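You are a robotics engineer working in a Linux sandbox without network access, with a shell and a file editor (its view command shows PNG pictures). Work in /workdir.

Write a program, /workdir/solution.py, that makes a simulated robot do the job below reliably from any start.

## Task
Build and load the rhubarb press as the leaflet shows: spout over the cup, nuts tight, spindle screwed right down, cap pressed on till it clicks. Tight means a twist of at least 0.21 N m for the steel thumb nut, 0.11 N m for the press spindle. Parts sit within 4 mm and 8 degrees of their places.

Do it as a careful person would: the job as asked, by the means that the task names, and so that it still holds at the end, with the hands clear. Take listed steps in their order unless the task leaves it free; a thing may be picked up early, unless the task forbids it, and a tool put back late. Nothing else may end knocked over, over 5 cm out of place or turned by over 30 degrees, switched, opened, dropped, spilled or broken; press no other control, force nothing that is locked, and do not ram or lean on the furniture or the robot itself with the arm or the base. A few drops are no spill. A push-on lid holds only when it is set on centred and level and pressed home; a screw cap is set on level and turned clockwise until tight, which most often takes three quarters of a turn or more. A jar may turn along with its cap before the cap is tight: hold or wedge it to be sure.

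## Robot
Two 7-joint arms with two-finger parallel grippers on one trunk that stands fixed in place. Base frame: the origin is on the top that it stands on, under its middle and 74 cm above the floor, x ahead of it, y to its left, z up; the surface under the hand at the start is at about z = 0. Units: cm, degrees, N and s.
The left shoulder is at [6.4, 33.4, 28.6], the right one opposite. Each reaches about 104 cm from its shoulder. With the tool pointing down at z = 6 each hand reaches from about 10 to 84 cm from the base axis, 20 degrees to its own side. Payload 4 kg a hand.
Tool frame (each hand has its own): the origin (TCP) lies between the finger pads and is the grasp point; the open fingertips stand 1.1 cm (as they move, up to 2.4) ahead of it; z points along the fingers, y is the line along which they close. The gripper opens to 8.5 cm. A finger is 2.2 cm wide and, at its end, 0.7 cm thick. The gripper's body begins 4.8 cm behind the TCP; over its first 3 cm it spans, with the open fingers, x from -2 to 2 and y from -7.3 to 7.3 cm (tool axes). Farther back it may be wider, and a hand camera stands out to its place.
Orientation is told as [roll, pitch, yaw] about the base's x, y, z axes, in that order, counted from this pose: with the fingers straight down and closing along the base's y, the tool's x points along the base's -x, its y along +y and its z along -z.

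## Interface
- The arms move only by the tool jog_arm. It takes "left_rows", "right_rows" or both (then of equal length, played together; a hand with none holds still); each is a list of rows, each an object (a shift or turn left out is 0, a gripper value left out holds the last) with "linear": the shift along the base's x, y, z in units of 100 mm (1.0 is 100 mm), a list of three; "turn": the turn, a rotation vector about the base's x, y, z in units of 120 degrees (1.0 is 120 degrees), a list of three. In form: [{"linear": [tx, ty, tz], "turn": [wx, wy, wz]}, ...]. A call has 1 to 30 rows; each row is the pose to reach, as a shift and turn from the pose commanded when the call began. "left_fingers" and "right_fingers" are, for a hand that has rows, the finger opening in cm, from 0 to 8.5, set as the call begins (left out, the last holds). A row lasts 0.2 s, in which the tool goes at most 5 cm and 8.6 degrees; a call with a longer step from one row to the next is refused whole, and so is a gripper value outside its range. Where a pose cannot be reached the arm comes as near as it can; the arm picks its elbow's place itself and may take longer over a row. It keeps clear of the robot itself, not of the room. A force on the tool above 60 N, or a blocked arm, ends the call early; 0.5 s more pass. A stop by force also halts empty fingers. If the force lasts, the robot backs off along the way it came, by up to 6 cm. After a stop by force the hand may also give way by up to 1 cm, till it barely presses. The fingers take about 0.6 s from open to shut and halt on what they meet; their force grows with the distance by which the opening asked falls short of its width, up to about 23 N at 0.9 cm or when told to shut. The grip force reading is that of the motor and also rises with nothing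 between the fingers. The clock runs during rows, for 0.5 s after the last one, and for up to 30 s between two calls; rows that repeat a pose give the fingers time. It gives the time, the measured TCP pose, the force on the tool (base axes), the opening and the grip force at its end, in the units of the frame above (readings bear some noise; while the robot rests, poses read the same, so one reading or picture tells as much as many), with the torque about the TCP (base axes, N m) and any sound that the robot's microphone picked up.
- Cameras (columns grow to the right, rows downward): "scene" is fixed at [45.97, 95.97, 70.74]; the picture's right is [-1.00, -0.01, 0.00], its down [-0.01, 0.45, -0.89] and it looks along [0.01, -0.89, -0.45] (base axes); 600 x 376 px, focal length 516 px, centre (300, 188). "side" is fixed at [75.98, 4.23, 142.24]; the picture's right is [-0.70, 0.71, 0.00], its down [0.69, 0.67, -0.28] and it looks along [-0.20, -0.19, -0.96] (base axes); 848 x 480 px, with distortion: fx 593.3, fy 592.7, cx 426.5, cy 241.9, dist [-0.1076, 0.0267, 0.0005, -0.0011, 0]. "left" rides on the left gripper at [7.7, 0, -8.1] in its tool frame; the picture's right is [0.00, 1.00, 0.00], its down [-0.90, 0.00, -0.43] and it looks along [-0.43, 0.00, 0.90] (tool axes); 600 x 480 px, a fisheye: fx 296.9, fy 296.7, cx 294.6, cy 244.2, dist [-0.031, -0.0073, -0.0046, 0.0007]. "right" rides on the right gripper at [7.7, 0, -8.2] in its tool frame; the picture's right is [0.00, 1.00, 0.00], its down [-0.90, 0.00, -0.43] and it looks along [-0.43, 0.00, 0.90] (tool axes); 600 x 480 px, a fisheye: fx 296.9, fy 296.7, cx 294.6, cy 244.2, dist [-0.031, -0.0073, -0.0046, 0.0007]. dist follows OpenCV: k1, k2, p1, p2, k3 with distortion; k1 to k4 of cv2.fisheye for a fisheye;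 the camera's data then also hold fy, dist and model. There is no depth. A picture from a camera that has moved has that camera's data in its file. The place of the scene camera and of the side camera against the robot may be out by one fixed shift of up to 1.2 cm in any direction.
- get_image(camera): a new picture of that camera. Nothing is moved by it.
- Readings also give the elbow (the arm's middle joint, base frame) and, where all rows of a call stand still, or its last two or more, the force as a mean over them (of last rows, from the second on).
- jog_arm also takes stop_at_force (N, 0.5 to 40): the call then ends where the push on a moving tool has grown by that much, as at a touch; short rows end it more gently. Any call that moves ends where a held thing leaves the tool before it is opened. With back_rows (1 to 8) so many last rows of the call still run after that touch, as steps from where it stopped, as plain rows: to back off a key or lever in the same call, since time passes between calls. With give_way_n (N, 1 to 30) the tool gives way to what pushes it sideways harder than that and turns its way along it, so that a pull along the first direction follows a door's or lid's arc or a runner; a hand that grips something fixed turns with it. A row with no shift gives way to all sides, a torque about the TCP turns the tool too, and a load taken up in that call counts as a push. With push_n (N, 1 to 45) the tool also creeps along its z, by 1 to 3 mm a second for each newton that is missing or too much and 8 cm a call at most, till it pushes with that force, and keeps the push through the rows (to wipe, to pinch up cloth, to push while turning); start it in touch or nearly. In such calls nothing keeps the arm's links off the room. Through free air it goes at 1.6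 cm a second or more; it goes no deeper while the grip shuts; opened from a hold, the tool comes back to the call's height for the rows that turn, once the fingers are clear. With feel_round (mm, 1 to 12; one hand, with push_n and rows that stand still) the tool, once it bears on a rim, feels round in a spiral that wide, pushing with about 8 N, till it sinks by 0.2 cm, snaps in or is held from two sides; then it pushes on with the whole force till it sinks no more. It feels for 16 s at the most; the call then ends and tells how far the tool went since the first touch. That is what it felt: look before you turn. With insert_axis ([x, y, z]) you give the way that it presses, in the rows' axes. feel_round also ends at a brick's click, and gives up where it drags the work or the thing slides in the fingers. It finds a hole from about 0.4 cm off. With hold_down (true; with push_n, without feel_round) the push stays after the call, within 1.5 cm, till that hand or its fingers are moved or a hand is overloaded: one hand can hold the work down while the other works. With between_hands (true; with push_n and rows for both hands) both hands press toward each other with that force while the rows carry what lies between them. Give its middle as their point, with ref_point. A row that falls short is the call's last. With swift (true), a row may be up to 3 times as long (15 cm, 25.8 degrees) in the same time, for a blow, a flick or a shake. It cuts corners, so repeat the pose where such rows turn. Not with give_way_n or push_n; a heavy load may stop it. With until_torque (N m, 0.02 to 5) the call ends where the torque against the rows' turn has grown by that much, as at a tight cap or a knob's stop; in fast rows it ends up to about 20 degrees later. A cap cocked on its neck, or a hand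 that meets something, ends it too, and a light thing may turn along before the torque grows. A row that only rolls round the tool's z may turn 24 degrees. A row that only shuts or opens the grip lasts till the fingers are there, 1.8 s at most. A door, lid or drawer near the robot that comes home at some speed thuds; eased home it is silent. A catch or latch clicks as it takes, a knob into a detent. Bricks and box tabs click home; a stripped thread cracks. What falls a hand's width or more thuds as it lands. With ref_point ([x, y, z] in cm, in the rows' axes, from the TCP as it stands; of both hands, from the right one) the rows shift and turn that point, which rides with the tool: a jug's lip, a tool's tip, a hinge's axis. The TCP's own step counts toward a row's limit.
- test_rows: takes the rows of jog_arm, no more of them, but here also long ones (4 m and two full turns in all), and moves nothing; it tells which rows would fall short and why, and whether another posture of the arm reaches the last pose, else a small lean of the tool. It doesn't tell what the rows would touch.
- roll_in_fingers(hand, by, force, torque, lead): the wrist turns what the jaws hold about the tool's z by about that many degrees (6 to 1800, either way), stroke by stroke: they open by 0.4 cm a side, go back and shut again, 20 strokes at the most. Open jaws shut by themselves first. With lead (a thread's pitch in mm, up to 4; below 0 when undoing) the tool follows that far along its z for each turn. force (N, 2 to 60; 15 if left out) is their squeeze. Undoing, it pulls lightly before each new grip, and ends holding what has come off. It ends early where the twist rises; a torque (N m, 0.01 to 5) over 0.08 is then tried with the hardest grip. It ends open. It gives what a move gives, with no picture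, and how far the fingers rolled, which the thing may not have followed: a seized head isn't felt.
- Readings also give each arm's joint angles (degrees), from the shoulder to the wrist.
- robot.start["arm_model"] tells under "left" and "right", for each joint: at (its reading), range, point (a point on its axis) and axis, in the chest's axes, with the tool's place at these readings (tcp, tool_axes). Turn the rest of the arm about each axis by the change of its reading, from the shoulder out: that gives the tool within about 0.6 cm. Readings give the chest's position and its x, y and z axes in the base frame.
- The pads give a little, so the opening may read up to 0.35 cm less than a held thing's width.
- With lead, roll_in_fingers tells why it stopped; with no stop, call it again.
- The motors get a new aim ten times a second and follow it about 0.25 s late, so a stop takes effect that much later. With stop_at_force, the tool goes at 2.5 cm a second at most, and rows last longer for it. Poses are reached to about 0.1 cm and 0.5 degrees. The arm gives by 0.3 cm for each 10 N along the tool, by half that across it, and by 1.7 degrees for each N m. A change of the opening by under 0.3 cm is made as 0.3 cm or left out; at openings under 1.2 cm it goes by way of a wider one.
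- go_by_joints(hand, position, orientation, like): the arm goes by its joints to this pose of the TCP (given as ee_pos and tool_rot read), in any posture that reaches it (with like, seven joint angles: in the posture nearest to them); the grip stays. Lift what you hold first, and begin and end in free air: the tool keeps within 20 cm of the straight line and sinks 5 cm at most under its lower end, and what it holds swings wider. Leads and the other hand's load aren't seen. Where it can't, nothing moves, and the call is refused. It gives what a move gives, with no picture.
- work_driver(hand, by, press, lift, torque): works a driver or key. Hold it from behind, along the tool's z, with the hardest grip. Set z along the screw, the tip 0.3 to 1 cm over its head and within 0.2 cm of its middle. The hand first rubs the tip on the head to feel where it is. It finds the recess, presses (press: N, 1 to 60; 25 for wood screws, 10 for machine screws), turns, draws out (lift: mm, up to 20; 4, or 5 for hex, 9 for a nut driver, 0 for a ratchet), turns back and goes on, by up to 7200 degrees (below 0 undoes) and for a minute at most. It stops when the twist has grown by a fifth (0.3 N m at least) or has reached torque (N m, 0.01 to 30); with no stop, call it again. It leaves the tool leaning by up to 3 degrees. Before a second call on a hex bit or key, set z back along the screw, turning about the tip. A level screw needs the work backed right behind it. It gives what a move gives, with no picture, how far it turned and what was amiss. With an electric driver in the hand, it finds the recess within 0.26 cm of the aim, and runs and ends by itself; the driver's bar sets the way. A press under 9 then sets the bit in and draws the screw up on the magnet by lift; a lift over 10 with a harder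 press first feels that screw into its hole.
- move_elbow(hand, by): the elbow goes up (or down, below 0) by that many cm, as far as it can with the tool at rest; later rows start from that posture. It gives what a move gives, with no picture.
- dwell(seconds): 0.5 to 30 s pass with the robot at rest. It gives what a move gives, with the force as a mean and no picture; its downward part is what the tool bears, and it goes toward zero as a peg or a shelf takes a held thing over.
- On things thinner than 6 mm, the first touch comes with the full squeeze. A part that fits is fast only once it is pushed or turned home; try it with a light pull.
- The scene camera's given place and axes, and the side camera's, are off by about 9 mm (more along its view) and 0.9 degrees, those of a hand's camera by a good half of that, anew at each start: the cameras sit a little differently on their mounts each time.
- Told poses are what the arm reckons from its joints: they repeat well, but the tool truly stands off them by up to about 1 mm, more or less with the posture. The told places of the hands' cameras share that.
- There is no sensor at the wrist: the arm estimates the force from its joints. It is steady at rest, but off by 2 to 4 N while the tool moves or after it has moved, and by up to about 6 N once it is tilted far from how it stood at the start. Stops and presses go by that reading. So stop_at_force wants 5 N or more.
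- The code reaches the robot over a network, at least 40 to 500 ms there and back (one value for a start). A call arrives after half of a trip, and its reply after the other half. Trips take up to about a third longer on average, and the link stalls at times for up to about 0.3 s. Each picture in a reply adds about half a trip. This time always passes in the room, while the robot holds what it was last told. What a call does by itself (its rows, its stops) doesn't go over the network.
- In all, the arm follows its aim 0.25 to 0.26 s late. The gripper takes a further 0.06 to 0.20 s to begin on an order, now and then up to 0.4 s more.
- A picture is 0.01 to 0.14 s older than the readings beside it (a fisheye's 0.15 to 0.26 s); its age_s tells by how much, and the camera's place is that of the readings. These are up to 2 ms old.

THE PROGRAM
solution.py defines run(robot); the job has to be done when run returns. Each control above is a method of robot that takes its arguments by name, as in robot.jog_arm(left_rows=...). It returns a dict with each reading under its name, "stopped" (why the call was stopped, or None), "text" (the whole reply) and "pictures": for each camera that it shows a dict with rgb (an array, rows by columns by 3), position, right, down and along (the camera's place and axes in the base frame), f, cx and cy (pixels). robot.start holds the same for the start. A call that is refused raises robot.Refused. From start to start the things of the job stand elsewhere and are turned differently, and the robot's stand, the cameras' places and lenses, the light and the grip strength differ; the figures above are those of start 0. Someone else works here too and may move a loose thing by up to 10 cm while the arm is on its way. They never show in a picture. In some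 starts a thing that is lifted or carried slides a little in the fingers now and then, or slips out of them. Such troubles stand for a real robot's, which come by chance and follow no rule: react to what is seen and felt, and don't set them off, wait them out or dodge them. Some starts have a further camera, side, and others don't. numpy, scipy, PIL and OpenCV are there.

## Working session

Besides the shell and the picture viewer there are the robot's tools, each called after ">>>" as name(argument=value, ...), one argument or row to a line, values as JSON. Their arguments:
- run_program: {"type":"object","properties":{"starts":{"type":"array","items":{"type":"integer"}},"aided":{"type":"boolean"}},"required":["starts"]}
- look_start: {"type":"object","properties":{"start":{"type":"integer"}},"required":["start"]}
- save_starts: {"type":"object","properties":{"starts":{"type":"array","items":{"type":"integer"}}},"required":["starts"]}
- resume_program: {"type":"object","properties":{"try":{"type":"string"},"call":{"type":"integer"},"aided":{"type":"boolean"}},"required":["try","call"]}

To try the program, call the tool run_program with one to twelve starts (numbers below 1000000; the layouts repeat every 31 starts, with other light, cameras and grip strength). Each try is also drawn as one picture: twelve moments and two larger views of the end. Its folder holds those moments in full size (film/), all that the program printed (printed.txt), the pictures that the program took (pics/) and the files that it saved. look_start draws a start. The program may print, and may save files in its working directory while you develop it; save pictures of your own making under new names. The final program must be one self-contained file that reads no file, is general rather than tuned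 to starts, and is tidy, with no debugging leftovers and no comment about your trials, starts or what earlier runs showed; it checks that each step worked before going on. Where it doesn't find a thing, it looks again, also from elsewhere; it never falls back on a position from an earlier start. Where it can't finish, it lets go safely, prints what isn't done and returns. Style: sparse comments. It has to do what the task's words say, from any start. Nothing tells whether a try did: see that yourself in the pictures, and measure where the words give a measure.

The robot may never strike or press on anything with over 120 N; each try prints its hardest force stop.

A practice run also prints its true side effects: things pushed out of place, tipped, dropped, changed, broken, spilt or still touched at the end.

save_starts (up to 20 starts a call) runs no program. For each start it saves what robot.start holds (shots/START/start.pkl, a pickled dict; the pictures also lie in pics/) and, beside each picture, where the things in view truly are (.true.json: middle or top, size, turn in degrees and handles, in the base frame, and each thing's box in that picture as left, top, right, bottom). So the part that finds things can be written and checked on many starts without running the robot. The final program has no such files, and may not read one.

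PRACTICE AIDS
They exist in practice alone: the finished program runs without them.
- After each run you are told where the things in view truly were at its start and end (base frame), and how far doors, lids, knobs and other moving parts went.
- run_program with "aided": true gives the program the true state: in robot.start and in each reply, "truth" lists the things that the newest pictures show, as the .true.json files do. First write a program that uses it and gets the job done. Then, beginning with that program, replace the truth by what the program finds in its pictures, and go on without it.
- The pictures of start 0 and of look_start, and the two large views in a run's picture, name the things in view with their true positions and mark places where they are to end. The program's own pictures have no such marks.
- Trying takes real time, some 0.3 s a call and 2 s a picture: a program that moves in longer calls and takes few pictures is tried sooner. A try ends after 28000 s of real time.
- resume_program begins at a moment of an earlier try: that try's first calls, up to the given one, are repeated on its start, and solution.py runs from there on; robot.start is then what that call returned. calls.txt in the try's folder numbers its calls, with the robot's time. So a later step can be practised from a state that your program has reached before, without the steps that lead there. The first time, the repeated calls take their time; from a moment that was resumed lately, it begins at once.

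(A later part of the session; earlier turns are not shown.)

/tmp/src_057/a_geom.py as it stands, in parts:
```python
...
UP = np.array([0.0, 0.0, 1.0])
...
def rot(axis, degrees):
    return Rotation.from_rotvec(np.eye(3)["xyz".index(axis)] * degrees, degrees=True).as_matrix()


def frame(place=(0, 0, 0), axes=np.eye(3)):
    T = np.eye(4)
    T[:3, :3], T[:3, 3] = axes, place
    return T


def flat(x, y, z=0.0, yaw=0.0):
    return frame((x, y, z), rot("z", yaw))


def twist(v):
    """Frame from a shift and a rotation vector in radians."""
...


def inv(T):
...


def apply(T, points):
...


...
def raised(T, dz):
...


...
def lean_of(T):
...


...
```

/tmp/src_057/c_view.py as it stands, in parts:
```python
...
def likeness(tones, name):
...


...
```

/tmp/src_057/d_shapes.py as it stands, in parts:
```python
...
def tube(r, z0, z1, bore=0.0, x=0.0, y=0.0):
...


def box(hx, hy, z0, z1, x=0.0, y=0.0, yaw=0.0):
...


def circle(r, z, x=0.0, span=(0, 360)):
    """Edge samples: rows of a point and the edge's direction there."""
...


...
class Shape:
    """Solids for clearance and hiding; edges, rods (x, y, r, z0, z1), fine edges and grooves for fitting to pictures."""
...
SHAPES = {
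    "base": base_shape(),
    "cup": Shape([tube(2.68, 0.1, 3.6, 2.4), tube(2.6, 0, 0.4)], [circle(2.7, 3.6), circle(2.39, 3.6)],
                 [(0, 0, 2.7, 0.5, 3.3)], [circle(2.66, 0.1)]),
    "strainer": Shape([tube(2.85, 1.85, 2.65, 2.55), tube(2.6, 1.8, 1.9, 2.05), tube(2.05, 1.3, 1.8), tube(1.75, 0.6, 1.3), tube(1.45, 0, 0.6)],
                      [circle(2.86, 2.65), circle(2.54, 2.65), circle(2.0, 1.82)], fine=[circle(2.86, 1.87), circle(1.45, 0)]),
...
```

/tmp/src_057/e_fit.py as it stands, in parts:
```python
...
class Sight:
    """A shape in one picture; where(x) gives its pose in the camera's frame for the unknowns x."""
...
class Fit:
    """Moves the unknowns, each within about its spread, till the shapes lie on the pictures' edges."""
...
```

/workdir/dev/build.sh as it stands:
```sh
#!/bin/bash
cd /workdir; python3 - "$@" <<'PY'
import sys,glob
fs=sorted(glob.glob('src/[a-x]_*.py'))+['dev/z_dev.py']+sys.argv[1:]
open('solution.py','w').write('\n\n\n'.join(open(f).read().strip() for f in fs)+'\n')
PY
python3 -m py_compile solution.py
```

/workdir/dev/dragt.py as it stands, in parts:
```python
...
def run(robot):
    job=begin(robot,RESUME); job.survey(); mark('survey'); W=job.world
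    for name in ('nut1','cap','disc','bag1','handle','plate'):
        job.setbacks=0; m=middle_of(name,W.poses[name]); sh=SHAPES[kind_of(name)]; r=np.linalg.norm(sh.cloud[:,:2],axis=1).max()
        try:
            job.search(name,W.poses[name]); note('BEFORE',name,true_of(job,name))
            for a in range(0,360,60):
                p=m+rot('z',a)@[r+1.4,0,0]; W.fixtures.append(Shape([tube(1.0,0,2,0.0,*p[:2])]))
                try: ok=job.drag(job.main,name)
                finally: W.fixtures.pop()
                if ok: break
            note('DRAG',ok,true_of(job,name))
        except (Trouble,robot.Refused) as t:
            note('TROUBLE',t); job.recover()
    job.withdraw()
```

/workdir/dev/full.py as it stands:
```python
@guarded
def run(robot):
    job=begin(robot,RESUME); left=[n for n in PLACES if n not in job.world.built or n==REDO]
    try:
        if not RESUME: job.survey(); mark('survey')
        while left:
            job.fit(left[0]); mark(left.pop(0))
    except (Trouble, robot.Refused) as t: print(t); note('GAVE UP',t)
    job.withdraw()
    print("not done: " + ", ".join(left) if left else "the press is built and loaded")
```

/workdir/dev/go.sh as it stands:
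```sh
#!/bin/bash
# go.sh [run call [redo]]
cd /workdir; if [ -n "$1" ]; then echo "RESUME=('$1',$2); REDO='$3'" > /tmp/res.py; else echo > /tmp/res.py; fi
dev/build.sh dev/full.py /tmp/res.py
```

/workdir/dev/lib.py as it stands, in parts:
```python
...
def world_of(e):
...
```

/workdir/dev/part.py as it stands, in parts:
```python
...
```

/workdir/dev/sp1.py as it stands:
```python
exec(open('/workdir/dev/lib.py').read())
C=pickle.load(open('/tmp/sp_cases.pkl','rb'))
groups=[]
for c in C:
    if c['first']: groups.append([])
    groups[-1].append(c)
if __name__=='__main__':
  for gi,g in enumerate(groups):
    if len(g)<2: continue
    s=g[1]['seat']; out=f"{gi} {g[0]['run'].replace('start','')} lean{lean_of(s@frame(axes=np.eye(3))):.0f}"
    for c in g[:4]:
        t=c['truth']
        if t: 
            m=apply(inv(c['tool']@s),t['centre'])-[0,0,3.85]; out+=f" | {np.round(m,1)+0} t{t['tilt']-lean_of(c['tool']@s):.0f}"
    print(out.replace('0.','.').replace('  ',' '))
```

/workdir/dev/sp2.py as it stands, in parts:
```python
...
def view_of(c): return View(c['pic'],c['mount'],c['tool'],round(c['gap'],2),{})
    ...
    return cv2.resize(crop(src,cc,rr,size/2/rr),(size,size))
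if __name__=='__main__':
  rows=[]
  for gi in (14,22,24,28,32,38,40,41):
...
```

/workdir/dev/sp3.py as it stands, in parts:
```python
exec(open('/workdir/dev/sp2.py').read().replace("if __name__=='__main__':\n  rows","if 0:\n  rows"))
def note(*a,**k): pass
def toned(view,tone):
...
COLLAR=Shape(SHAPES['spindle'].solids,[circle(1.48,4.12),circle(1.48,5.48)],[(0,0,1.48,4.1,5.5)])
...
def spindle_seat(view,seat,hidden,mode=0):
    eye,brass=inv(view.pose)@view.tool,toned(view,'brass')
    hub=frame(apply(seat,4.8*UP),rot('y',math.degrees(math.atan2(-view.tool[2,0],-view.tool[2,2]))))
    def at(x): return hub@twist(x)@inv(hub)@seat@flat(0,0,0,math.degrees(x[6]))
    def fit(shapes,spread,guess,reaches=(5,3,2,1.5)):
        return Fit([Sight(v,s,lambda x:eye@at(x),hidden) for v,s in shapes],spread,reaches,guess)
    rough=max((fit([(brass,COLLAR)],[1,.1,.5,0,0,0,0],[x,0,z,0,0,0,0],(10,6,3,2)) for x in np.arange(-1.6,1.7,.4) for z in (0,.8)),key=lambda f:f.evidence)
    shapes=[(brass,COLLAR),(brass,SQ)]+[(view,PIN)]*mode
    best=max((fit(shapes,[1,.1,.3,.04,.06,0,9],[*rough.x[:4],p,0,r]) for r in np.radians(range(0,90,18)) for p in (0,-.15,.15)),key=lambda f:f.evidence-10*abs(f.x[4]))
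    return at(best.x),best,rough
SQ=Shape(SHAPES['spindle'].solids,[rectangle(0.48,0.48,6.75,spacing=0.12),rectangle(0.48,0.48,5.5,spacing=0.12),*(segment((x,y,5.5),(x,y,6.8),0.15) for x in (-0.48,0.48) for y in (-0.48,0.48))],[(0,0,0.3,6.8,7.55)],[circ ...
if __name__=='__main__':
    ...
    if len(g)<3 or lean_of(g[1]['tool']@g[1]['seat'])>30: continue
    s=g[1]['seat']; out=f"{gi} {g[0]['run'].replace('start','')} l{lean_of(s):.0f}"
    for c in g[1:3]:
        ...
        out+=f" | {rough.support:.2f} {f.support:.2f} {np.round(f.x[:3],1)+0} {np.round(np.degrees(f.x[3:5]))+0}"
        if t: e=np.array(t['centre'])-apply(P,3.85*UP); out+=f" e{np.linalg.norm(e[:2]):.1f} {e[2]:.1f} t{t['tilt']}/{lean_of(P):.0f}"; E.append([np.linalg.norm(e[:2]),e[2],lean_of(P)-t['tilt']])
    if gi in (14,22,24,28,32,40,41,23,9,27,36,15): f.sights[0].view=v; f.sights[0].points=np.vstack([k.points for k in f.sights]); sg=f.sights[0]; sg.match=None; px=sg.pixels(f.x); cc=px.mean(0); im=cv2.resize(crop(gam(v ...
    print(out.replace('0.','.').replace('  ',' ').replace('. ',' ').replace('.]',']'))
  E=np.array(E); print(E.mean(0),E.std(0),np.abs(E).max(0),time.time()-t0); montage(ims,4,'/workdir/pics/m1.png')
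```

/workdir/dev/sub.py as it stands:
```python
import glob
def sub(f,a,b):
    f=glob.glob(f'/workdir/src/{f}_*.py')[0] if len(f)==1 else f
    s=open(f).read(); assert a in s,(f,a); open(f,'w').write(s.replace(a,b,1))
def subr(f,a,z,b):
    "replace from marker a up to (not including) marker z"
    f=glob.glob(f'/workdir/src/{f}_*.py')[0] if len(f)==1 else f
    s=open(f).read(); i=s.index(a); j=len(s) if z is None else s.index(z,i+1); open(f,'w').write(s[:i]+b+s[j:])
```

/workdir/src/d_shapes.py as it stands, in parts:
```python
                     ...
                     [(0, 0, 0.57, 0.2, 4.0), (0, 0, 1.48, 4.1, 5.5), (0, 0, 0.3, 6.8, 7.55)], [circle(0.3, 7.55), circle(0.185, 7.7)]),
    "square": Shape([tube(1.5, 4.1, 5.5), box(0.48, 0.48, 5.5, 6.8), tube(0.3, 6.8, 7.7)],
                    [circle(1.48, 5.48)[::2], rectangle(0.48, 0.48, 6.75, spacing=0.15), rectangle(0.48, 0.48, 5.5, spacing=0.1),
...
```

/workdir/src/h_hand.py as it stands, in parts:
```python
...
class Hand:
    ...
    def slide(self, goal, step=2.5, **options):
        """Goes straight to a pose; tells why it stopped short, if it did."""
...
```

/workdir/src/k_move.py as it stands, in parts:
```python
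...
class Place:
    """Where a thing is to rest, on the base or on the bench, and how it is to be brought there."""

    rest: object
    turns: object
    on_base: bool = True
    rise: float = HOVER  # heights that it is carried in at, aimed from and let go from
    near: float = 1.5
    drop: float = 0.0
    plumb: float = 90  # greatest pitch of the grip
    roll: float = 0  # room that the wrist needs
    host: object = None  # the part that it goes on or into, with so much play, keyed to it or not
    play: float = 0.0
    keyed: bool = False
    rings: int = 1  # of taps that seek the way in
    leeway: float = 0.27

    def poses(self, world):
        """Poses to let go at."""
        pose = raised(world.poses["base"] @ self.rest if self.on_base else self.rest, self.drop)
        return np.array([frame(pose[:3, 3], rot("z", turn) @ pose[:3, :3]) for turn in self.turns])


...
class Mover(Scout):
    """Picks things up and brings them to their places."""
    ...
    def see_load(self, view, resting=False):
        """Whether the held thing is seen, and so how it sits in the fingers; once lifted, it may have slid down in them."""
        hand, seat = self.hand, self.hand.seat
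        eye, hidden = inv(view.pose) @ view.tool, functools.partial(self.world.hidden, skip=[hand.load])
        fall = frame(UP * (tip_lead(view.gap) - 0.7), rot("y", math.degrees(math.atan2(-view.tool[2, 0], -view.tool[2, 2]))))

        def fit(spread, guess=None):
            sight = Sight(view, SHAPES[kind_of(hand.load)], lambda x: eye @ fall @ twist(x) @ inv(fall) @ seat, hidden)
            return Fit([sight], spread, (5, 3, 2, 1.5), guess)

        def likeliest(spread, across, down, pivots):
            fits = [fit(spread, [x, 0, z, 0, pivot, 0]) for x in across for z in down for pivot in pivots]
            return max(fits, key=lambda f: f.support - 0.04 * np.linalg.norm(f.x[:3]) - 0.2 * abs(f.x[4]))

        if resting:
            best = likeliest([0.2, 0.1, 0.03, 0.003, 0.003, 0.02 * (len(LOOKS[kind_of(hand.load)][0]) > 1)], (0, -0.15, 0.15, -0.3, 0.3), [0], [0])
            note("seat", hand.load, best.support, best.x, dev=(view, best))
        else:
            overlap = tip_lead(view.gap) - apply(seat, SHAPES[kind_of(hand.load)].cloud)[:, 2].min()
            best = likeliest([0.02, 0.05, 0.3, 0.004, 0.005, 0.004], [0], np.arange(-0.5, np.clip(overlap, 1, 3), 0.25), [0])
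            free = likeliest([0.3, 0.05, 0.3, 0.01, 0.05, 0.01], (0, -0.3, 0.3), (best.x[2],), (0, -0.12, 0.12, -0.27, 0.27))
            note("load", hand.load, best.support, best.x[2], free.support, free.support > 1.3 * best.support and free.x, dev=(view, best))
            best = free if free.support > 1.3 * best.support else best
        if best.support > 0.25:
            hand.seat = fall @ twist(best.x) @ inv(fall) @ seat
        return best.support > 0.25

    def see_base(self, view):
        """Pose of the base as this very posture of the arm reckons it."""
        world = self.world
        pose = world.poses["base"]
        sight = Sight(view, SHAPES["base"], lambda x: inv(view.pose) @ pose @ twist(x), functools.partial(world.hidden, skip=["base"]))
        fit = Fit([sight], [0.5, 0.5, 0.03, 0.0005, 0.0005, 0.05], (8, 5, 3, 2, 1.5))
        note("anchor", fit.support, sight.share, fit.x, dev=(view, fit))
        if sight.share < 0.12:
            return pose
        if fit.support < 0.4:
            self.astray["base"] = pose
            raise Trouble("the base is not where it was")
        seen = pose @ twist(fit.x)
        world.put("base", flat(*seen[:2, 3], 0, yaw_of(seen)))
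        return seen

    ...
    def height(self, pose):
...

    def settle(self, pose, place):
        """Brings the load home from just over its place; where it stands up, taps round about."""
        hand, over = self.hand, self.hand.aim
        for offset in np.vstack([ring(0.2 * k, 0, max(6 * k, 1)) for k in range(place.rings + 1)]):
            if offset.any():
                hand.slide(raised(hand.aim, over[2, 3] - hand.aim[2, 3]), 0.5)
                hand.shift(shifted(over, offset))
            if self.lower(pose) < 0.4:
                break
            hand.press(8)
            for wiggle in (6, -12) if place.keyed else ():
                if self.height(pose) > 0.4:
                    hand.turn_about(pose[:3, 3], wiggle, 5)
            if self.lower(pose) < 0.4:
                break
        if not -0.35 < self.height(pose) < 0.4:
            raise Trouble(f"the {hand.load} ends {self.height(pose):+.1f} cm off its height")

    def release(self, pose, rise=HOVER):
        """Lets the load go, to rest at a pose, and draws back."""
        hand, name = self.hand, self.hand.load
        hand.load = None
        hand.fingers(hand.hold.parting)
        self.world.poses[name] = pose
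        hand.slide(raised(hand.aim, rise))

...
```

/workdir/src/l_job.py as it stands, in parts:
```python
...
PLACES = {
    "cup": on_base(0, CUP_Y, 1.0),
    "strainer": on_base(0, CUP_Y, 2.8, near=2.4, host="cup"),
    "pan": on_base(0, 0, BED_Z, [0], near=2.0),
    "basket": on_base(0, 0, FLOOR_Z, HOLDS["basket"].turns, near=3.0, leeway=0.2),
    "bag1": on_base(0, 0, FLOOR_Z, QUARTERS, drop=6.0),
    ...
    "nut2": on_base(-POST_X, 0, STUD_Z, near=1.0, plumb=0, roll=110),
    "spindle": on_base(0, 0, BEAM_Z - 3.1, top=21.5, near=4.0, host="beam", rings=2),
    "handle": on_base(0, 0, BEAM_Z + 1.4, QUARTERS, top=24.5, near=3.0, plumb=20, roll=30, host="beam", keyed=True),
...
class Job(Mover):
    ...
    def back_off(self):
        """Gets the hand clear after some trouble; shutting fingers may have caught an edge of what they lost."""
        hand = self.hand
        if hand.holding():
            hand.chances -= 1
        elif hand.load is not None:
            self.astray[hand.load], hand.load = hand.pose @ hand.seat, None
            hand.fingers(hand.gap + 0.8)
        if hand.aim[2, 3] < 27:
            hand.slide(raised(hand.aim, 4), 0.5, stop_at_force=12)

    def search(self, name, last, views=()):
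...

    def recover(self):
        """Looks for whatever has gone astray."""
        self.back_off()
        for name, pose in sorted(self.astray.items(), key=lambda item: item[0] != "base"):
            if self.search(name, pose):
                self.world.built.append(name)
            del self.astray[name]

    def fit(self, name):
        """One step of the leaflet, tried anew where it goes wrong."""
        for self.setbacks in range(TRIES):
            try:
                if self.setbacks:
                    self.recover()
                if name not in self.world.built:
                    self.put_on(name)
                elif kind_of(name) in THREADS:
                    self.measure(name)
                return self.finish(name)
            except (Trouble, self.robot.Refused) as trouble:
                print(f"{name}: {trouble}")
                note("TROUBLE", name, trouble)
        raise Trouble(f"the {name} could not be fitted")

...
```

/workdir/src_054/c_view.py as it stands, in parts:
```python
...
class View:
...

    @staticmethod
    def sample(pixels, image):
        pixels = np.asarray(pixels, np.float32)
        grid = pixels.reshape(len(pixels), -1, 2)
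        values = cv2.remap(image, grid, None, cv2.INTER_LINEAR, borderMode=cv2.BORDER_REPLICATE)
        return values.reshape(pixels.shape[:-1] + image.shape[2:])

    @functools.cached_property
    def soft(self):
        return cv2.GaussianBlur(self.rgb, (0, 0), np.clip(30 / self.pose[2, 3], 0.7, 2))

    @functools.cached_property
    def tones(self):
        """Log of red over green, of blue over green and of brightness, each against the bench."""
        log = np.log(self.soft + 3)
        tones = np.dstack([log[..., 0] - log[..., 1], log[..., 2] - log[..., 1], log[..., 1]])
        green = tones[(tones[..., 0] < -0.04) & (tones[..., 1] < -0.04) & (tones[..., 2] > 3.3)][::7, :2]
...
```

View /workdir/pics/m1.png

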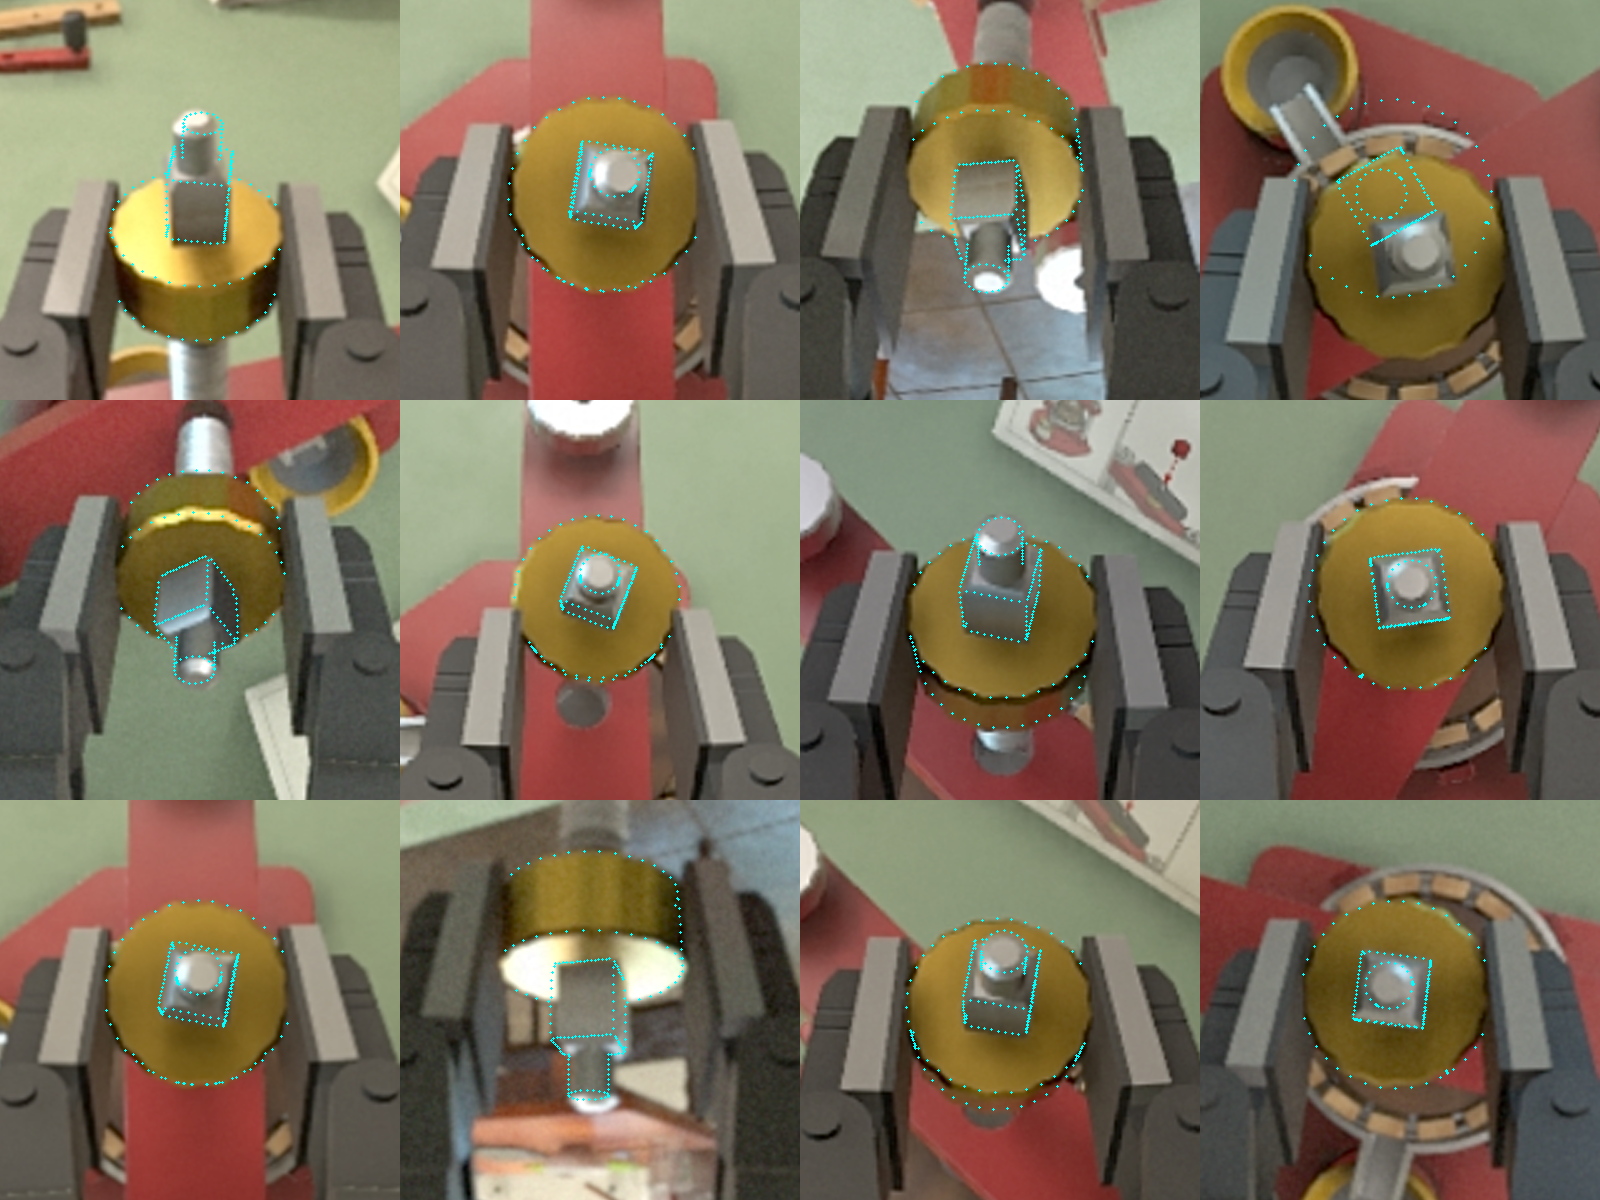

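```bash
cd /workdir && python3 - <<'E'
s=open('dev/sp3.py').read()
i=s.index("    rough=max("); j=s.index("SQ=Shape")
s=s[:i]+'''    rough=max((fit([(brass,BRASS),(view,COLLAR)][:1+mode%2],[1,.1,.5,0,0,0,0],[x,0,z,0,0,0,0],(10,6,3,2)) for x in np.arange(-1.6,1.7,.4) for z in (-.2,.7)),key=lambda f:f.evidence)
    shapes=[(brass,BRASS),(brass,SQ),(view,SQ)]+[(view,COLLAR)]*(mode//2)
    rolls=np.radians(range(0,90,18))
    same=max((fit(shapes,[.1,.1,.1,.04,.04,0,9],[0,0,0,0,0,0,r]) for r in rolls),key=lambda f:f.evidence)
    best=max((fit(shapes,[1,.1,.3,.04,.06,0,9],[*rough.x[:4],p,0,r]) for r in rolls for p in (0,-.15,.15)),key=lambda f:f.evidence-10*abs(f.x[4]))
    ch=best.support>1.2*same.support
    rough.support=best.support/same.support
    best=best if ch else same
    return at(best.x),best,rough
BRASS=Shape(SHAPES['spindle'].solids,[circle(1.52,4.1),circle(1.52,5.5)],[(0,0,1.52,4.1,5.5)])
'''+s[j:]
s=s.replace("    print(out.replace","    if len(sys.argv)>2: print(out.replace")
open('dev/sp3.py','w').write(s)
E
export OMP_NUM_THREADS=1; (python3 dev/sp3.py 0; python3 dev/sp3.py 1) & (python3 dev/sp3.py 2 > /tmp/o2;  python3 dev/sp3.py 3 v > /tmp/o3); wait; cat /tmp/o2 /tmp/o3
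```

```text
[0.13 0.02 1.28] [0.08 0.14 1.75] [0.53 0.37 9.69] 0.7056522369384766
[0.13 0.02 1.25] [0.08 0.13 1.59] [0.54 0.4  7.62] 0.9045627117156982
[0.12 0.07 1.24] [0.08 0.15 1.38] [0.6  0.59 7.1 ] 0.8398246765136719
0 046_57 l120 | .97 .43 [  ] [ ] e.1 -.0 t0/0 | 1.07 .41 [    -.1] [  -1] e.2 .0 t0/1
1 047_38 l138 | 1.04 .43 [  ] [2 2] e.1 .1 t2/2 | 1.02 .44 [ .1  -.1] [1 2] e.1 .0 t2/2
2 048_62 l102 | 1.00 .41 [  ] [-1 -1] e.1 .1 t0/1 | 1.01 .41 [  ] [  -1] e.1 .1 t0/0
4 048_66 l126 | 1.12 .42 [  -.1 .1] [ 3 -1] e.1 .3 t0/2 | 1.05 .45 [ .1 -.2 .1] [3 2] e.1 .3 t1/3
5 048_70 l138 | .96 .57 [ .1  -.1] [ ] e.0 .1 t0/0 | .97 .53 [ .1  -.1] [-1 ] e.0 .0 t0/1
6 048_74 l126 | 1.06 .49 [.2   ] [-1 2] e.2 .0 t0/3 | 1.01 .50 [.2   ] [-1 3] e.2 .0 t0/3
8 048_89 l138 | .84 .50 [ .1 -.1  ] [2 2] e.1 .1 t1/3 | 1.06 .45 [  ] [  -1] e.1 -.1 t3/1
9 048_90 l96 | 1.10 .33 [.1  .1] [  -1] e.1 .0 t0/1 | 1.07 .34 [  ] [-1 -2] e.0 -.1 t0/2
10 049_63 l138 | .94 .46 [ .1 .1 -.1] [-1 2] e.1 .2 t1/2 | .92 .47 [.2   ] [ 2] e.1 .2 t1/2
11 049_64 l108 | .99 .46 [ .1  -.1] [  -2] e.1 .0 t1/2 | 1.03 .42 [ .1 .1 -.1] [ 1 -2] e.1 -.1 t1/2
12 049_65 l180 | 1.02 .35 [ .1  ] [-1 ] e.1 -.0 t0/1 | 1.01 .33 [  ] [-1 -1] e.0 -.1 t0/1
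13 049_67 l138 | 1.08 .45 [.1   ] [ 1] e.0 .2 t1/1 | 1.13 .44 [.1   ] [2 1] e.2 .2 t1/2
14 049_68 l138 | 1.01 .44 [.1   ] [1 1] e.1 .2 t3/2 | .94 .44 [.2   ] [1 1] e.1 .2 t4/4
15 049_86 l180 | 1.03 .33 [.1   ] [-1 2] e.1 -.3 t0/3 | 1.04 .34 [ .1 -.1  ] [ 2] e.2 -.3 t0/2
16 050_71 l138 | 1.18 .51 [ .2 -.1  ] [2 ] e.1 .1 t0/2 | 1.10 .54 [ .1 -.1 -.1] [2 ] e.1 .1 t0/2
17 050_72 l126 | .93 .42 [ .1  -.1] [ ] e.1 .1 t0/1 | .99 .42 [.1   ] [-1 2] e.1 .1 t0/2
18 050_73 l96 | 1.01 .38 [.1   ] [ 1 -2] e.1 -.0 t0/2 | 1.02 .37 [  ] [ 1 -2] e.1 .0 t0/2
19 050_75 l180 | .98 .38 [.1   ] [ 2] e.1 -.0 t0/2 | 1.07 .37 [  -.1  ] [ 1] e.1 -.0 t0/1
20 050_76 l170 | 1.06 .35 [  ] [-1 ] e.2 .0 t0/1 | 1.06 .36 [  .1] [  -1] e.2 .0 t0/1
21 050_77 l126 | .90 .43 [.1   ] [1 ] e.2 .2 t1/1 | .92 .43 [.1   ] [1 ] e.2 .1 t1/1
22 051_78 l138 | .59 .48 [  -.1 -.1] [ 2 -1] e.1 .1 t3/2 | 1.34 .53 [ .1 -.1 -.3] [ 2 -2] e.1 .0 t3/2
23 051_79 l180 | 1.08 .37 [  ] [-1 ] e.1 -.0 t0/1 | 1.10 .37 [  ] [-1 1] e.0 -.0 t0/1
24 051_80 l138 | 2.72 .51 [1.5  .7] [  -1] e.0 .4 t2/1 | 2.74 .50 [1.6  .6] [ 1 -1] e.2 .5 t8/7
25 051_80 l108 | 1.08 .36 [ .1 -.1  ] [ 1 -2] e.1 .1 t1/2 | 1.09 .36 [ .1 -.1  ] [ 1 -1] e.1 .1 t1/1
26 051_81 l138 | .85 .50 [.1   ] [1 2] e.2 .1 t1/2 | .99 .48 [.1   ] [1 2] e.1 .2 t1/2
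27 051_82 l114 | 1.05 .44 [ .1 -.1  ] [ 2 -1] e.2 .1 t0/2 | 1.04 .43 [ .1 -.1  ] [ 2 -1] e.2 .1 t0/2
28 051_83 l138 | .90 .57 [  -.1 -.1] [3 1] e.2 .1 t0/3 | 1.81 .48 [-.1 .3 -.1] [-3 ] e.1 .0 t0/3
29 051_83 l120 | 1.07 .39 [  ] [2 ] e.0 -.2 t3/3 | 1.48 .41 [.6 .1 .9] [ 1 1] e.6 .6 t3/10
30 053_69 l138 | .94 .46 [ .1 -.1  ] [2 1] e.1 .1 t0/3 | .90 .45 [.1   ] [-2 ] e.1 .2 t0/2
31 053_84 l138 | 1.12 .46 [  -.2  ] [ 3 -1] e.2 .0 t0/3 | .97 .50 [  -.2  ] [ 4 -1] e.2 -.0 t1/4
32 053_85 l138 | .96 .47 [.2 .1  ] [-2 1] e.1 .1 t1/2 | .94 .47 [.1 .1  ] [-2 1] e.1 .1 t3/5
33 053_87 l180 | 1.18 .36 [  ] [1 1] e.0 -.0 t0/2 | 1.16 .37 [  ] [1 1] e.0 .0 t0/2
34 053_91 l96 | 1.01 .34 [-.1   .1] [-1 -1] e.1 -.1 t0/2 | 1.00 .36 [  .1] [-1 -1] e.1 -.1 t2/1
35 053_92 l126 | 1.04 .43 [  ] [  -2] e.0 -.0 t0/2 | 1.15 .41 [ .1  ] [-2 -4] e.2 .1 t1/4
36 060_140 l156 | 1.06 .32 [-.1  -.1] [ 1] | 1.07 .32 [  ] [ 1]
37 060_141 l180 | 1.07 .38 [.1   ] [ 1] | 1.01 .39 [.1   ] [1 1]
38 060_142 l138 | .79 .49 [   .1 -.1] [-3 -1] | 1.14 .44 [  -.1 -.1] [ 1 -2]
39 060_143 l138 | .89 .50 [  -.1  ] [ ] | 1.06 .45 [  -.1 -.1] [ ]
40 060_144 l120 | 1.11 .46 [-.2 .1  ] [-2 -2] | 1.11 .46 [-.1 .1  ] [-2 -1]
41 060_145 l138 | 1.08 .50 [  -.1 -.1] [2 ] | 1.04 .51 [ .1 -.1 -.1] [1 1]
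42 060_145 l138 | 1.02 .51 [  -.1  ] [1 ] | .98 .53 [    -.1] [1 1]
[0.12 0.07 1.26] [0.08 0.14 1.35] [0.6  0.62 6.89] 0.9372773170471191
```

```bash
cd /workdir && python3 - <<'E'
s=open('dev/sp3.py').read()
i=s.index("    rough=max("); j=s.index("BRASS=Shape")
s=s[:i]+'''    shapes=[(brass,BRASS),(brass,SQ),(view,SQ)]+[(view,COLLAR)]*(mode//2)
    rolls=np.radians(range(0,90,18))
    merit=lambda f:f.support-0.06*np.linalg.norm(f.x[:3])-0.3*np.linalg.norm(f.x[3:5])
    rough=max((fit([(brass,BRASS),(view,COLLAR)],[1,.1,.15,0,0,0,0],[x,0,z,0,0,0,0],(10,6,3,2)) for x in np.arange(-1.6,1.7,.4) for z in (0,.5)),key=lambda f:f.evidence)
    tight=[[.05,.05,.12,.025,.025,0,9],[.03,.03,.08,.015,.015,0,9]][mode%2]
    same=max((fit(shapes,tight,[0,0,z,0,0,0,r]) for r in rolls for z in (0,.3,.6,1)),key=merit)
    best=max((fit(shapes,[1,.1,.15,.04,.06,0,9],[*rough.x[:4],p,0,r]) for r in rolls for p in (0,-.15,.15)),key=merit)
    ch=best.support>1.3*same.support
    rough.support=best.support/same.support
    best=best if ch else same
    return at(best.x),best,rough
'''+s[j:]
s=s.replace("E.append([np.linalg.norm(e[:2]),e[2],lean_of(P)-t['tilt']])","E.append([np.linalg.norm(e[:2]),e[2],lean_of(P)-t['tilt']]); bad=np.linalg.norm(e[:2])>.22 or abs(e[2])>.28 or abs(E[-1][2])>3.3 or rough.support>1.2 or bad")
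s=s.replace("    s=g[1]['seat']; out","    bad=not g[0]['truth']; s=g[1]['seat']; out").replace("if len(sys.argv)>2: print","if len(sys.argv)>2 and bad: print")
open('dev/sp3.py','w').write(s)
E
export OMP_NUM_THREADS=1; (python3 dev/sp3.py 0; python3 dev/sp3.py 1) & (python3 dev/sp3.py 2 v > /tmp/o2;  python3 dev/sp3.py 3 v > /tmp/o3); wait; cat /tmp/o2 /tmp/o3
```

```text
[0.09 0.01 0.51] [0.06 0.11 1.07] [0.37 0.26 3.77] 1.139176607131958
[0.09 0.02 0.15] [0.07 0.13 1.17] [0.41 0.29 3.77] 1.2878484725952148
4 048_66 l126 | 1.11 .41 [  -.1  ] [ 2 -1] e.1 .2 t0/2 | 1.09 .43 [ .1 -.1 .1] [2 1] e.1 .3 t1/2
24 051_80 l138 | 3.12 .50 [1.4  .2] [-2 -1] e.1 -.1 t2/2 | 2.42 .46 [1.5  .3] [1 ] e.2 .1 t8/8
28 051_83 l138 | .88 .54 [  -.1 -.1] [2 1] e.1 .1 t0/2 | 1.68 .52 [-.1 .3 -.1] [-3 ] e.1 .0 t0/3
29 051_83 l120 | .95 .39 [  ] [2 ] e.0 -.2 t3/2 | 1.22 .29 [-.1   .1] [1 2] e.1 -.1 t3/3
36 060_140 l156 | 1.10 .31 [    -.1] [ 1] | 1.08 .31 [    -.1] [ 1]
37 060_141 l180 | 1.01 .39 [  .1] [1 1] | 1.01 .40 [  .1] [1 1]
38 060_142 l138 | .73 .47 [  -.1 -.1] [ 1 -1] | .96 .47 [  -.1 -.1] [1 ]
39 060_143 l138 | .96 .49 [  ] [-1 ] | 1.08 .46 [  -.1 -.1] [ ]
40 060_144 l120 | 1.06 .47 [-.1 .1 .2] [-1 2] | .99 .47 [-.1 .1 .1] [-2 ]
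41 060_145 l138 | 1.05 .49 [  -.1 -.1] [1 ] | .94 .47 [  -.1 -.1] [ 1 -1]
42 060_145 l138 | 1.01 .54 [  -.1  ] [1 ] | .90 .56 [    -.1] [1 ]
[0.09 0.03 0.45] [0.05 0.11 0.88] [0.21 0.35 3.25] 1.556957721710205
4 048_66 l126 | 1.19 .38 [  -.1  ] [-1 ] e.1 .2 t0/1 | 1.26 .37 [  ] [-1 ] e.1 .2 t1/1
13 049_67 l138 | .91 .43 [.1   ] [1 ] e.1 .2 t1/0 | 1.21 .41 [  ] [1 ] e.1 .2 t1/0
14 049_68 l138 | 1.06 .41 [.1   ] [ 1 -1] e.2 .2 t3/1 | 1.24 .36 [ .1  -.1] [ 1 -1] e.2 .1 t4/2
16 050_71 l138 | 1.40 .60 [ .2 -.1 -.1] [2 ] e.1 -.0 t0/2 | 1.18 .47 [.1   ] [  -1] e.1 .2 t0/1
24 051_80 l138 | 3.34 .50 [1.4  .2] [-2 -1] e.1 -.1 t2/2 | 2.94 .46 [1.5  .3] [1 ] e.2 .1 t8/8
28 051_83 l138 | 1.04 .46 [  ] [ ] e.0 .2 t0/0 | 1.94 .52 [-.1 .3 -.1] [-3 ] e.1 .0 t0/3
29 051_83 l120 | 1.00 .37 [  ] [2 ] e.0 -.2 t3/2 | 1.30 .28 [  .1] [ 1] e.2 -.1 t3/1
31 053_84 l138 | 1.24 .43 [  -.1  ] [-1 ] e.0 .0 t0/1 | 1.27 .41 [  ] [-1 ] e.1 .0 t1/1
32 053_85 l138 | 1.23 .37 [.1   ] [ ] e.0 .1 t1/0 | 1.12 .40 [ .1  -.1] [  -1] e.1 .1 t3/2
36 060_140 l156 | 1.13 .30 [    -.1] [ ] | 1.10 .31 [    -.1] [ 1]
37 060_141 l180 | 1.02 .39 [  .1] [1 ] | 1.02 .39 [  .1] [1 ]
38 060_142 l138 | .72 .48 [  ] [  -1] | 1.04 .43 [  ] [-1 -1]
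39 060_143 l138 | 1.01 .47 [  ] [-1 ] | 1.05 .48 [  -.1 -.1] [ ]
40 060_144 l120 | 1.25 .40 [-.1   .1] [ ] | 1.13 .41 [-.1   .1] [ ]
41 060_145 l138 | 1.20 .43 [  ] [ ] | 1.00 .45 [  ] [  -1]
42 060_145 l138 | 1.08 .51 [  ] [ ] | 1.02 .49 [  ] [ ]
[0.08 0.03 0.07] [0.05 0.11 1.  ] [0.21 0.26 3.25] 1.4953651428222656
```

```bash
cd /workdir && python3 - <<'E'
import sys; sys.path.insert(0,'dev')
from sub import *
sub('d','''    "square": Shape(''','''    "collar": Shape([tube(1.46, 4.1, 5.5), box(0.48, 0.48, 5.5, 6.8)], [circle(1.52, 4.1), circle(1.52, 5.5)], [(0, 0, 1.52, 4.1, 5.5)]),
    "square": Shape(''')
sub('c','''    @functools.cached_property
    def soft''','''    def toned(self, tone):
        """This view with nothing but the patches of one tone in it."""
        view = copy.copy(self)
        view.light = np.dstack([0.2 + 0.3 * likeness(self.tones, tone)] * 3)
        return view

    @functools.cached_property
    def soft''')
sub('k','''        hand, seat = self.hand, self.hand.seat
        eye, hidden =''','''        hand, seat = self.hand, self.hand.seat
        if hand.load == "spindle" and not resting and lean_of(view.tool @ seat) < 30:
            return self.see_spindle(view)
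        eye, hidden =''')
sub('k','''    def see_base(self''','''    def see_spindle(self, view):
        """Likewise for the upright spindle, which is often seen end on; there its brass collar and its square tell the most."""
        hand, brass, hidden = self.hand, view.toned("brass"), functools.partial(self.world.hidden, skip=["spindle"])
        hub = frame(apply(hand.seat, 4.8 * UP), rot("y", math.degrees(math.atan2(-view.tool[2, 0], -view.tool[2, 2]))))
        eye, rest = inv(view.pose) @ view.tool, inv(hub) @ hand.seat

        def seat(x):
            return hub @ twist(x) @ rest @ flat(0, 0, 0, math.degrees(x[6]))

        def likeliest(shown, spread, guesses, reaches=(5, 3, 2, 1.5)):
            fits = [Fit([Sight(v, SHAPES[s], lambda x: eye @ seat(x), hidden) for v, s in shown], spread, reaches, x) for x in guesses]
            return max(fits, key=lambda f: f.support - 0.06 * np.linalg.norm(f.x[:3]) - 0.3 * np.linalg.norm(f.x[3:5]))

        shown, rolls = [(brass, "collar"), (view, "spindle"), (brass, "square"), (view, "square")], np.radians(range(0, 90, 18))
        best = likeliest(shown, [0.05, 0.05, 0.12, 0.025, 0.025, 0, 9], [[0, 0, z, 0, 0, 0, roll] for z in (0, 0.3, 0.6, 1) for roll in rolls])
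        rough = likeliest(shown[:2], [1, 0.1, 0.15, 0, 0, 0, 0], [[x, 0, z, 0, 0, 0, 0] for x in np.linspace(-1.6, 1.6, 9) for z in (0, 0.5)], (10, 6, 3, 2))
        free = likeliest(shown, [1, 0.1, 0.15, 0.04, 0.06, 0, 9], [[*rough.x[:4], pivot, 0, roll] for pivot in (0, -0.15, 0.15) for roll in rolls])
        note("load", hand.load, best.support, best.x[2], free.support, free.support > 1.3 * best.support and free.x[:6], best.x[:6], dev=(view, best))
        best = free if free.support > 1.3 * best.support else best
        if best.support > 0.2:
            hand.seat = seat(best.x)
        return best.support > 0.2

    def see_base(self''')
E
cat > dev/sp4.py <<'E'
exec(open('/workdir/dev/sp2.py').read().replace("if __name__=='__main__':\n  rows","if 0:\n  rows"))
import types
N=[]
def note(*a,**k): N.append(a)
E=[]
for gi,g in list(enumerate(groups))[int(sys.argv[1])::2]:
    if len(g)<3 or lean_of(g[1]['tool']@g[1]['seat'])>30: continue
    out=f"{gi} {g[0]['run'].replace('start','')}"; bad=False
    me=types.SimpleNamespace(hand=types.SimpleNamespace(seat=g[1]['seat'],load='spindle'))
    for c in g[1:4]:
        me.world=world_of(c); ok=Mover.see_spindle(me,view_of(c)); t=c['truth']; P=c['tool']@me.hand.seat
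        out+=f" | {N[-1][2]:.2f} {N[-1][4]:.2f}"; bad|=not ok or N[-1][4]>1.3*N[-1][2] or N[-1][2]<.27
        if t: e=np.array(t['centre'])-apply(P,3.85*UP); out+=f" e{np.linalg.norm(e[:2]):.1f} {e[2]:.1f} t{t['tilt']}/{lean_of(P):.0f}"; E.append([np.linalg.norm(e[:2]),e[2],lean_of(P)-t['tilt']]); bad|=np.linalg.norm(e[:2])>.22 or abs(e[2])>.3 or abs(E[-1][2])>3.3
    if bad: print(out.replace('0.','.'))
E=np.array(E); print(E.mean(0),E.std(0),np.abs(E).max(0))
E
export OMP_NUM_THREADS=1; python3 dev/sp4.py 0 & python3 dev/sp4.py 1; wait
```

```text
[ 0.08 -0.01  0.38] [0.04 0.09 0.65] [0.18 0.28 2.32]
4 048_66 | .49 .51 e.0 .3 t0/1 | .54 .54 e.1 .4 t1/1 | .56 .57 e.0 .4 t0/1
8 048_89 | .54 .48 e.1 .0 t1/1 | .63 .63 e.1 -.2 t3/3 | .59 .54 e.3 -.2 t0/3
16 050_71 | .61 .65 e.1 .1 t0/1 | .59 .60 e.2 .1 t0/1 | .62 .66 e.2 .0 t0/2
24 051_80 | .18 .55 e.1 -.2 t2/2 | .57 .58 e.1 -.2 t8/8
28 051_83 | .58 .52 e.1 .1 t0/2 | .25 .60 e.2 -.1 t0/2 | .29 .59 e.1 .2 t6/4
32 053_85 | .50 .51 e.1 .1 t1/1 | .50 .49 e.2 .2 t3/4 | .43 .52 e.3 .3 t1/4
[0.1  0.05 0.73] [0.06 0.13 0.98] [0.28 0.43 3.12]
```

```bash
cd /workdir && python3 - <<'E'
import sys; sys.path.insert(0,'dev')
from sub import *
sub('k','''    leeway: float = 0.27
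''','''    leeway: float = 0.27  # how far off it may end, sideways and in height
    slack: float = 0.4
''')
s=open('src/k_move.py').read()
i=s.index("    def settle("); j=s.index("    def release(")
s=s[:i]+s[i:j].replace("< 0.4:","< place.slack:").replace("> 0.4:","> place.slack:").replace("if not -0.35 < self.height(pose) < place.slack:","if abs(self.height(pose)) > place.slack:")+s[j:]
open('src/k_move.py','w').write(s)
sub('l','host="beam", rings=2)','host="beam", rings=2, slack=0.9)')
sub('l','''        if hand.aim[2, 3] < 27:
            hand.slide(raised(hand.aim, 4), 0.5, stop_at_force=12)
''','''        if hand.aim[2, 3] < 27 and hand.slide(raised(hand.aim, 4), 0.5, stop_at_force=12) and hand.load is not None:
            self.astray[hand.load] = hand.pose @ hand.seat  # it has caught on the press
            self.release(hand.pose @ hand.seat)
''')
sub('l','''    def recover(self):
        """Looks for whatever has gone astray."""
        self.back_off()
''','''    def recover(self, step):
        """Looks for whatever has gone astray; now and then, for the part of this step, in its own place first."""
        self.back_off()
        if step in self.astray and self.setbacks % 3 == 0:
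            self.astray[step] = self.world.poses["base"] @ PLACES[step].rest
''')
sub('l','self.recover()','self.recover(name)')
E
sed -i 's/job.recover()/job.recover(name)/' dev/fall.py dev/dragt.py; grep -n "recover" dev/*.py | head; sed -n '/    def settle/,/    def release/p' src/k_move.py; for p in cup strainer pan basket bag disc plate beam nut handle cap; do echo $p $(python3 dev/part.py $p 048 049 050 051 053 060 | grep -E '!| T' | wc -l); done;  python3 dev/part.py '' 060 | grep -o '[^|]*![^|]*' | head -20
```

```text
dev/dragt.py:21:            note('TROUBLE',t); job.recover(name)
dev/fall.py:38:                if job.setbacks: job.recover(name)
    def settle(self, pose, place):
        """Brings the load home from just over its place; where it stands up, taps round about."""
        hand, over = self.hand, self.hand.aim
        for offset in np.vstack([ring(0.2 * k, 0, max(6 * k, 1)) for k in range(place.rings + 1)]):
            if offset.any():
                hand.slide(raised(hand.aim, over[2, 3] - hand.aim[2, 3]), 0.5)
                hand.shift(shifted(over, offset))
            if self.lower(pose) < place.slack:
                break
            hand.press(8)
            for wiggle in (6, -12) if place.keyed else ():
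                if self.height(pose) > place.slack:
                    hand.turn_about(pose[:3, 3], wiggle, 5)
            if self.lower(pose) < place.slack:
                break
        if abs(self.height(pose)) > place.slack:
            raise Trouble(f"the {hand.load} ends {self.height(pose):+.1f} cm off its height")

    def release(self, pose, rise=HOVER):
cup 3
strainer 3
pan 5
basket 13
bag 5
disc 2
plate 11
beam 4
nut 10
handle 0
cap 6
 L.00(.45/.50) L.03(.46/.65!) .03 p0 
 L-.33(.23/.35!) L.02(.38/.51!) 1.69 -.01 p0 
 L-.09(.48/.65!) L.00(.71/.72) .14 p10 
```

```bash
cd /workdir && for p in pan basket plate beam nut cap; do echo == $p; python3 dev/part.py $p 048 049 050 051 053 060 | grep -E '!' | cut -c1-150; done
```

```text
== pan
== basket
048_62 p10 | L.04(.47/.63!) L-.00(.67/.70) .11
048_89 p32 | L.02(.46/.57) L-.13(.45/.61!) -.03
049_63 p45 | L.01(.36/.49!) L-.00(.49/.52) .23
049_68 p10 | L-.05(.37/.49!) L-.05(.51/.58) .21
049_86 p0 | L.10(.36/.53!) L-.02(.55/.56) -.05
051_79 p20 | L-.03(.40/.57!) L-.00(.52/.55) .12
060_140 p32 | L.00(.45/.50) L.03(.46/.65!) .03
060_145 p20 | L-.09(.48/.65!) L.00(.71/.72) .14
== plate
048_74 p0 | L.24(.51/.69!) L.06(.67/.68) -.04
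050_72 p0 | L-.04(.47/.63!) L.01(.63/.64) -.02
053_87 p0 | L.10(.56/.70) L.04(.56/.73!) -.11
053_92 p0 | L.09(.59/.66) L-.05(.64/.67) -.08 T p0 | L.01(.53/.70!) L.04(.65/.68) -.14 T p0 | L.04(.71/.71) L.00(.69/.70) -.06 T p0 | L-.02(.64/.72) L
060_143 p0 | L-.21(.53/.69!) L-.02(.64/.65) .02
== beam
048_66 p10 | T p10 | L-.05(.59/.82!) L-.06(.81/.81) .02
048_89 p0 | L.04(.49/.66!) L.08(.67/.67) -.08
== nut
048_70 p0 | T | L-.02(.53/.58) .04 | L-.16(.75/.75) .30 p0 | T | T | T p0 | L-.06(.59/.64) L-.02(.58/.64) .06 p0 | L-.00(.53/.66) L.02(.58/.62) .02 T 
049_63 p0 | L-.07(.61/.65) L-.03(.64/.66) .05 p0 | L-.00(.57/.65) L.10(.63/.67) -.02 T L.14(.22/.65!) L.09(.60/.68) .17
049_65 p0 | L-.03(.59/.65) L.03(.59/.66) -.00 p0 | L.05(.53/.70!) L-.04(.65/.66) .06
051_78 p0 | T | L.02(.56/.78!) .12 T | T p0 | L.03(.53/.68) L.04(.56/.66) -.07 p0 | L-.05(.64/.67) L-.02(.64/.69) .03
051_81 p0 | L-.02(.58/.60) L-.04(.56/.61) .04 T L-.42(.55/.62) L-.05(.58/.59) .50 T L-.03(.60/.62) .54 p0 | L-.05(.63/.67) L-.05(.67/.69) .05 p0 | L-.
053_84 p0 | L-.03(.64/.70) L.05(.61/.68) -.07 p0 | L-.01(.46/.68!) L.01(.63/.68) .04
== cap
049_67 p0 | L.05(.41/.61!) L-.04(.61/.70) .11
050_71 p0 | L.08(.49/.64!) L.00(.59/.69) .59 .04
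050_73 p0 | L.04(.49/.65!) L-.06(.60/.64) .12
050_75 p0 | T | L-.30(.75/.83) .38 p0 | L-.08(.52/.79!) L.01(.76/.79) 1.05 .85 .83 .83 .84 .84 .88 .87 .90 .84 .87 .86 .82 .81 T L-.22(.54/.76!) L-.01
051_78 p0 | L.08(.55/.77!) L-.03(.74/.78) .05
```

```bash
cd /workdir && dev/go.sh && rm -rf runs/00* runs/01* runs/02*; du -sh runs
```

```text
15G	runs
```

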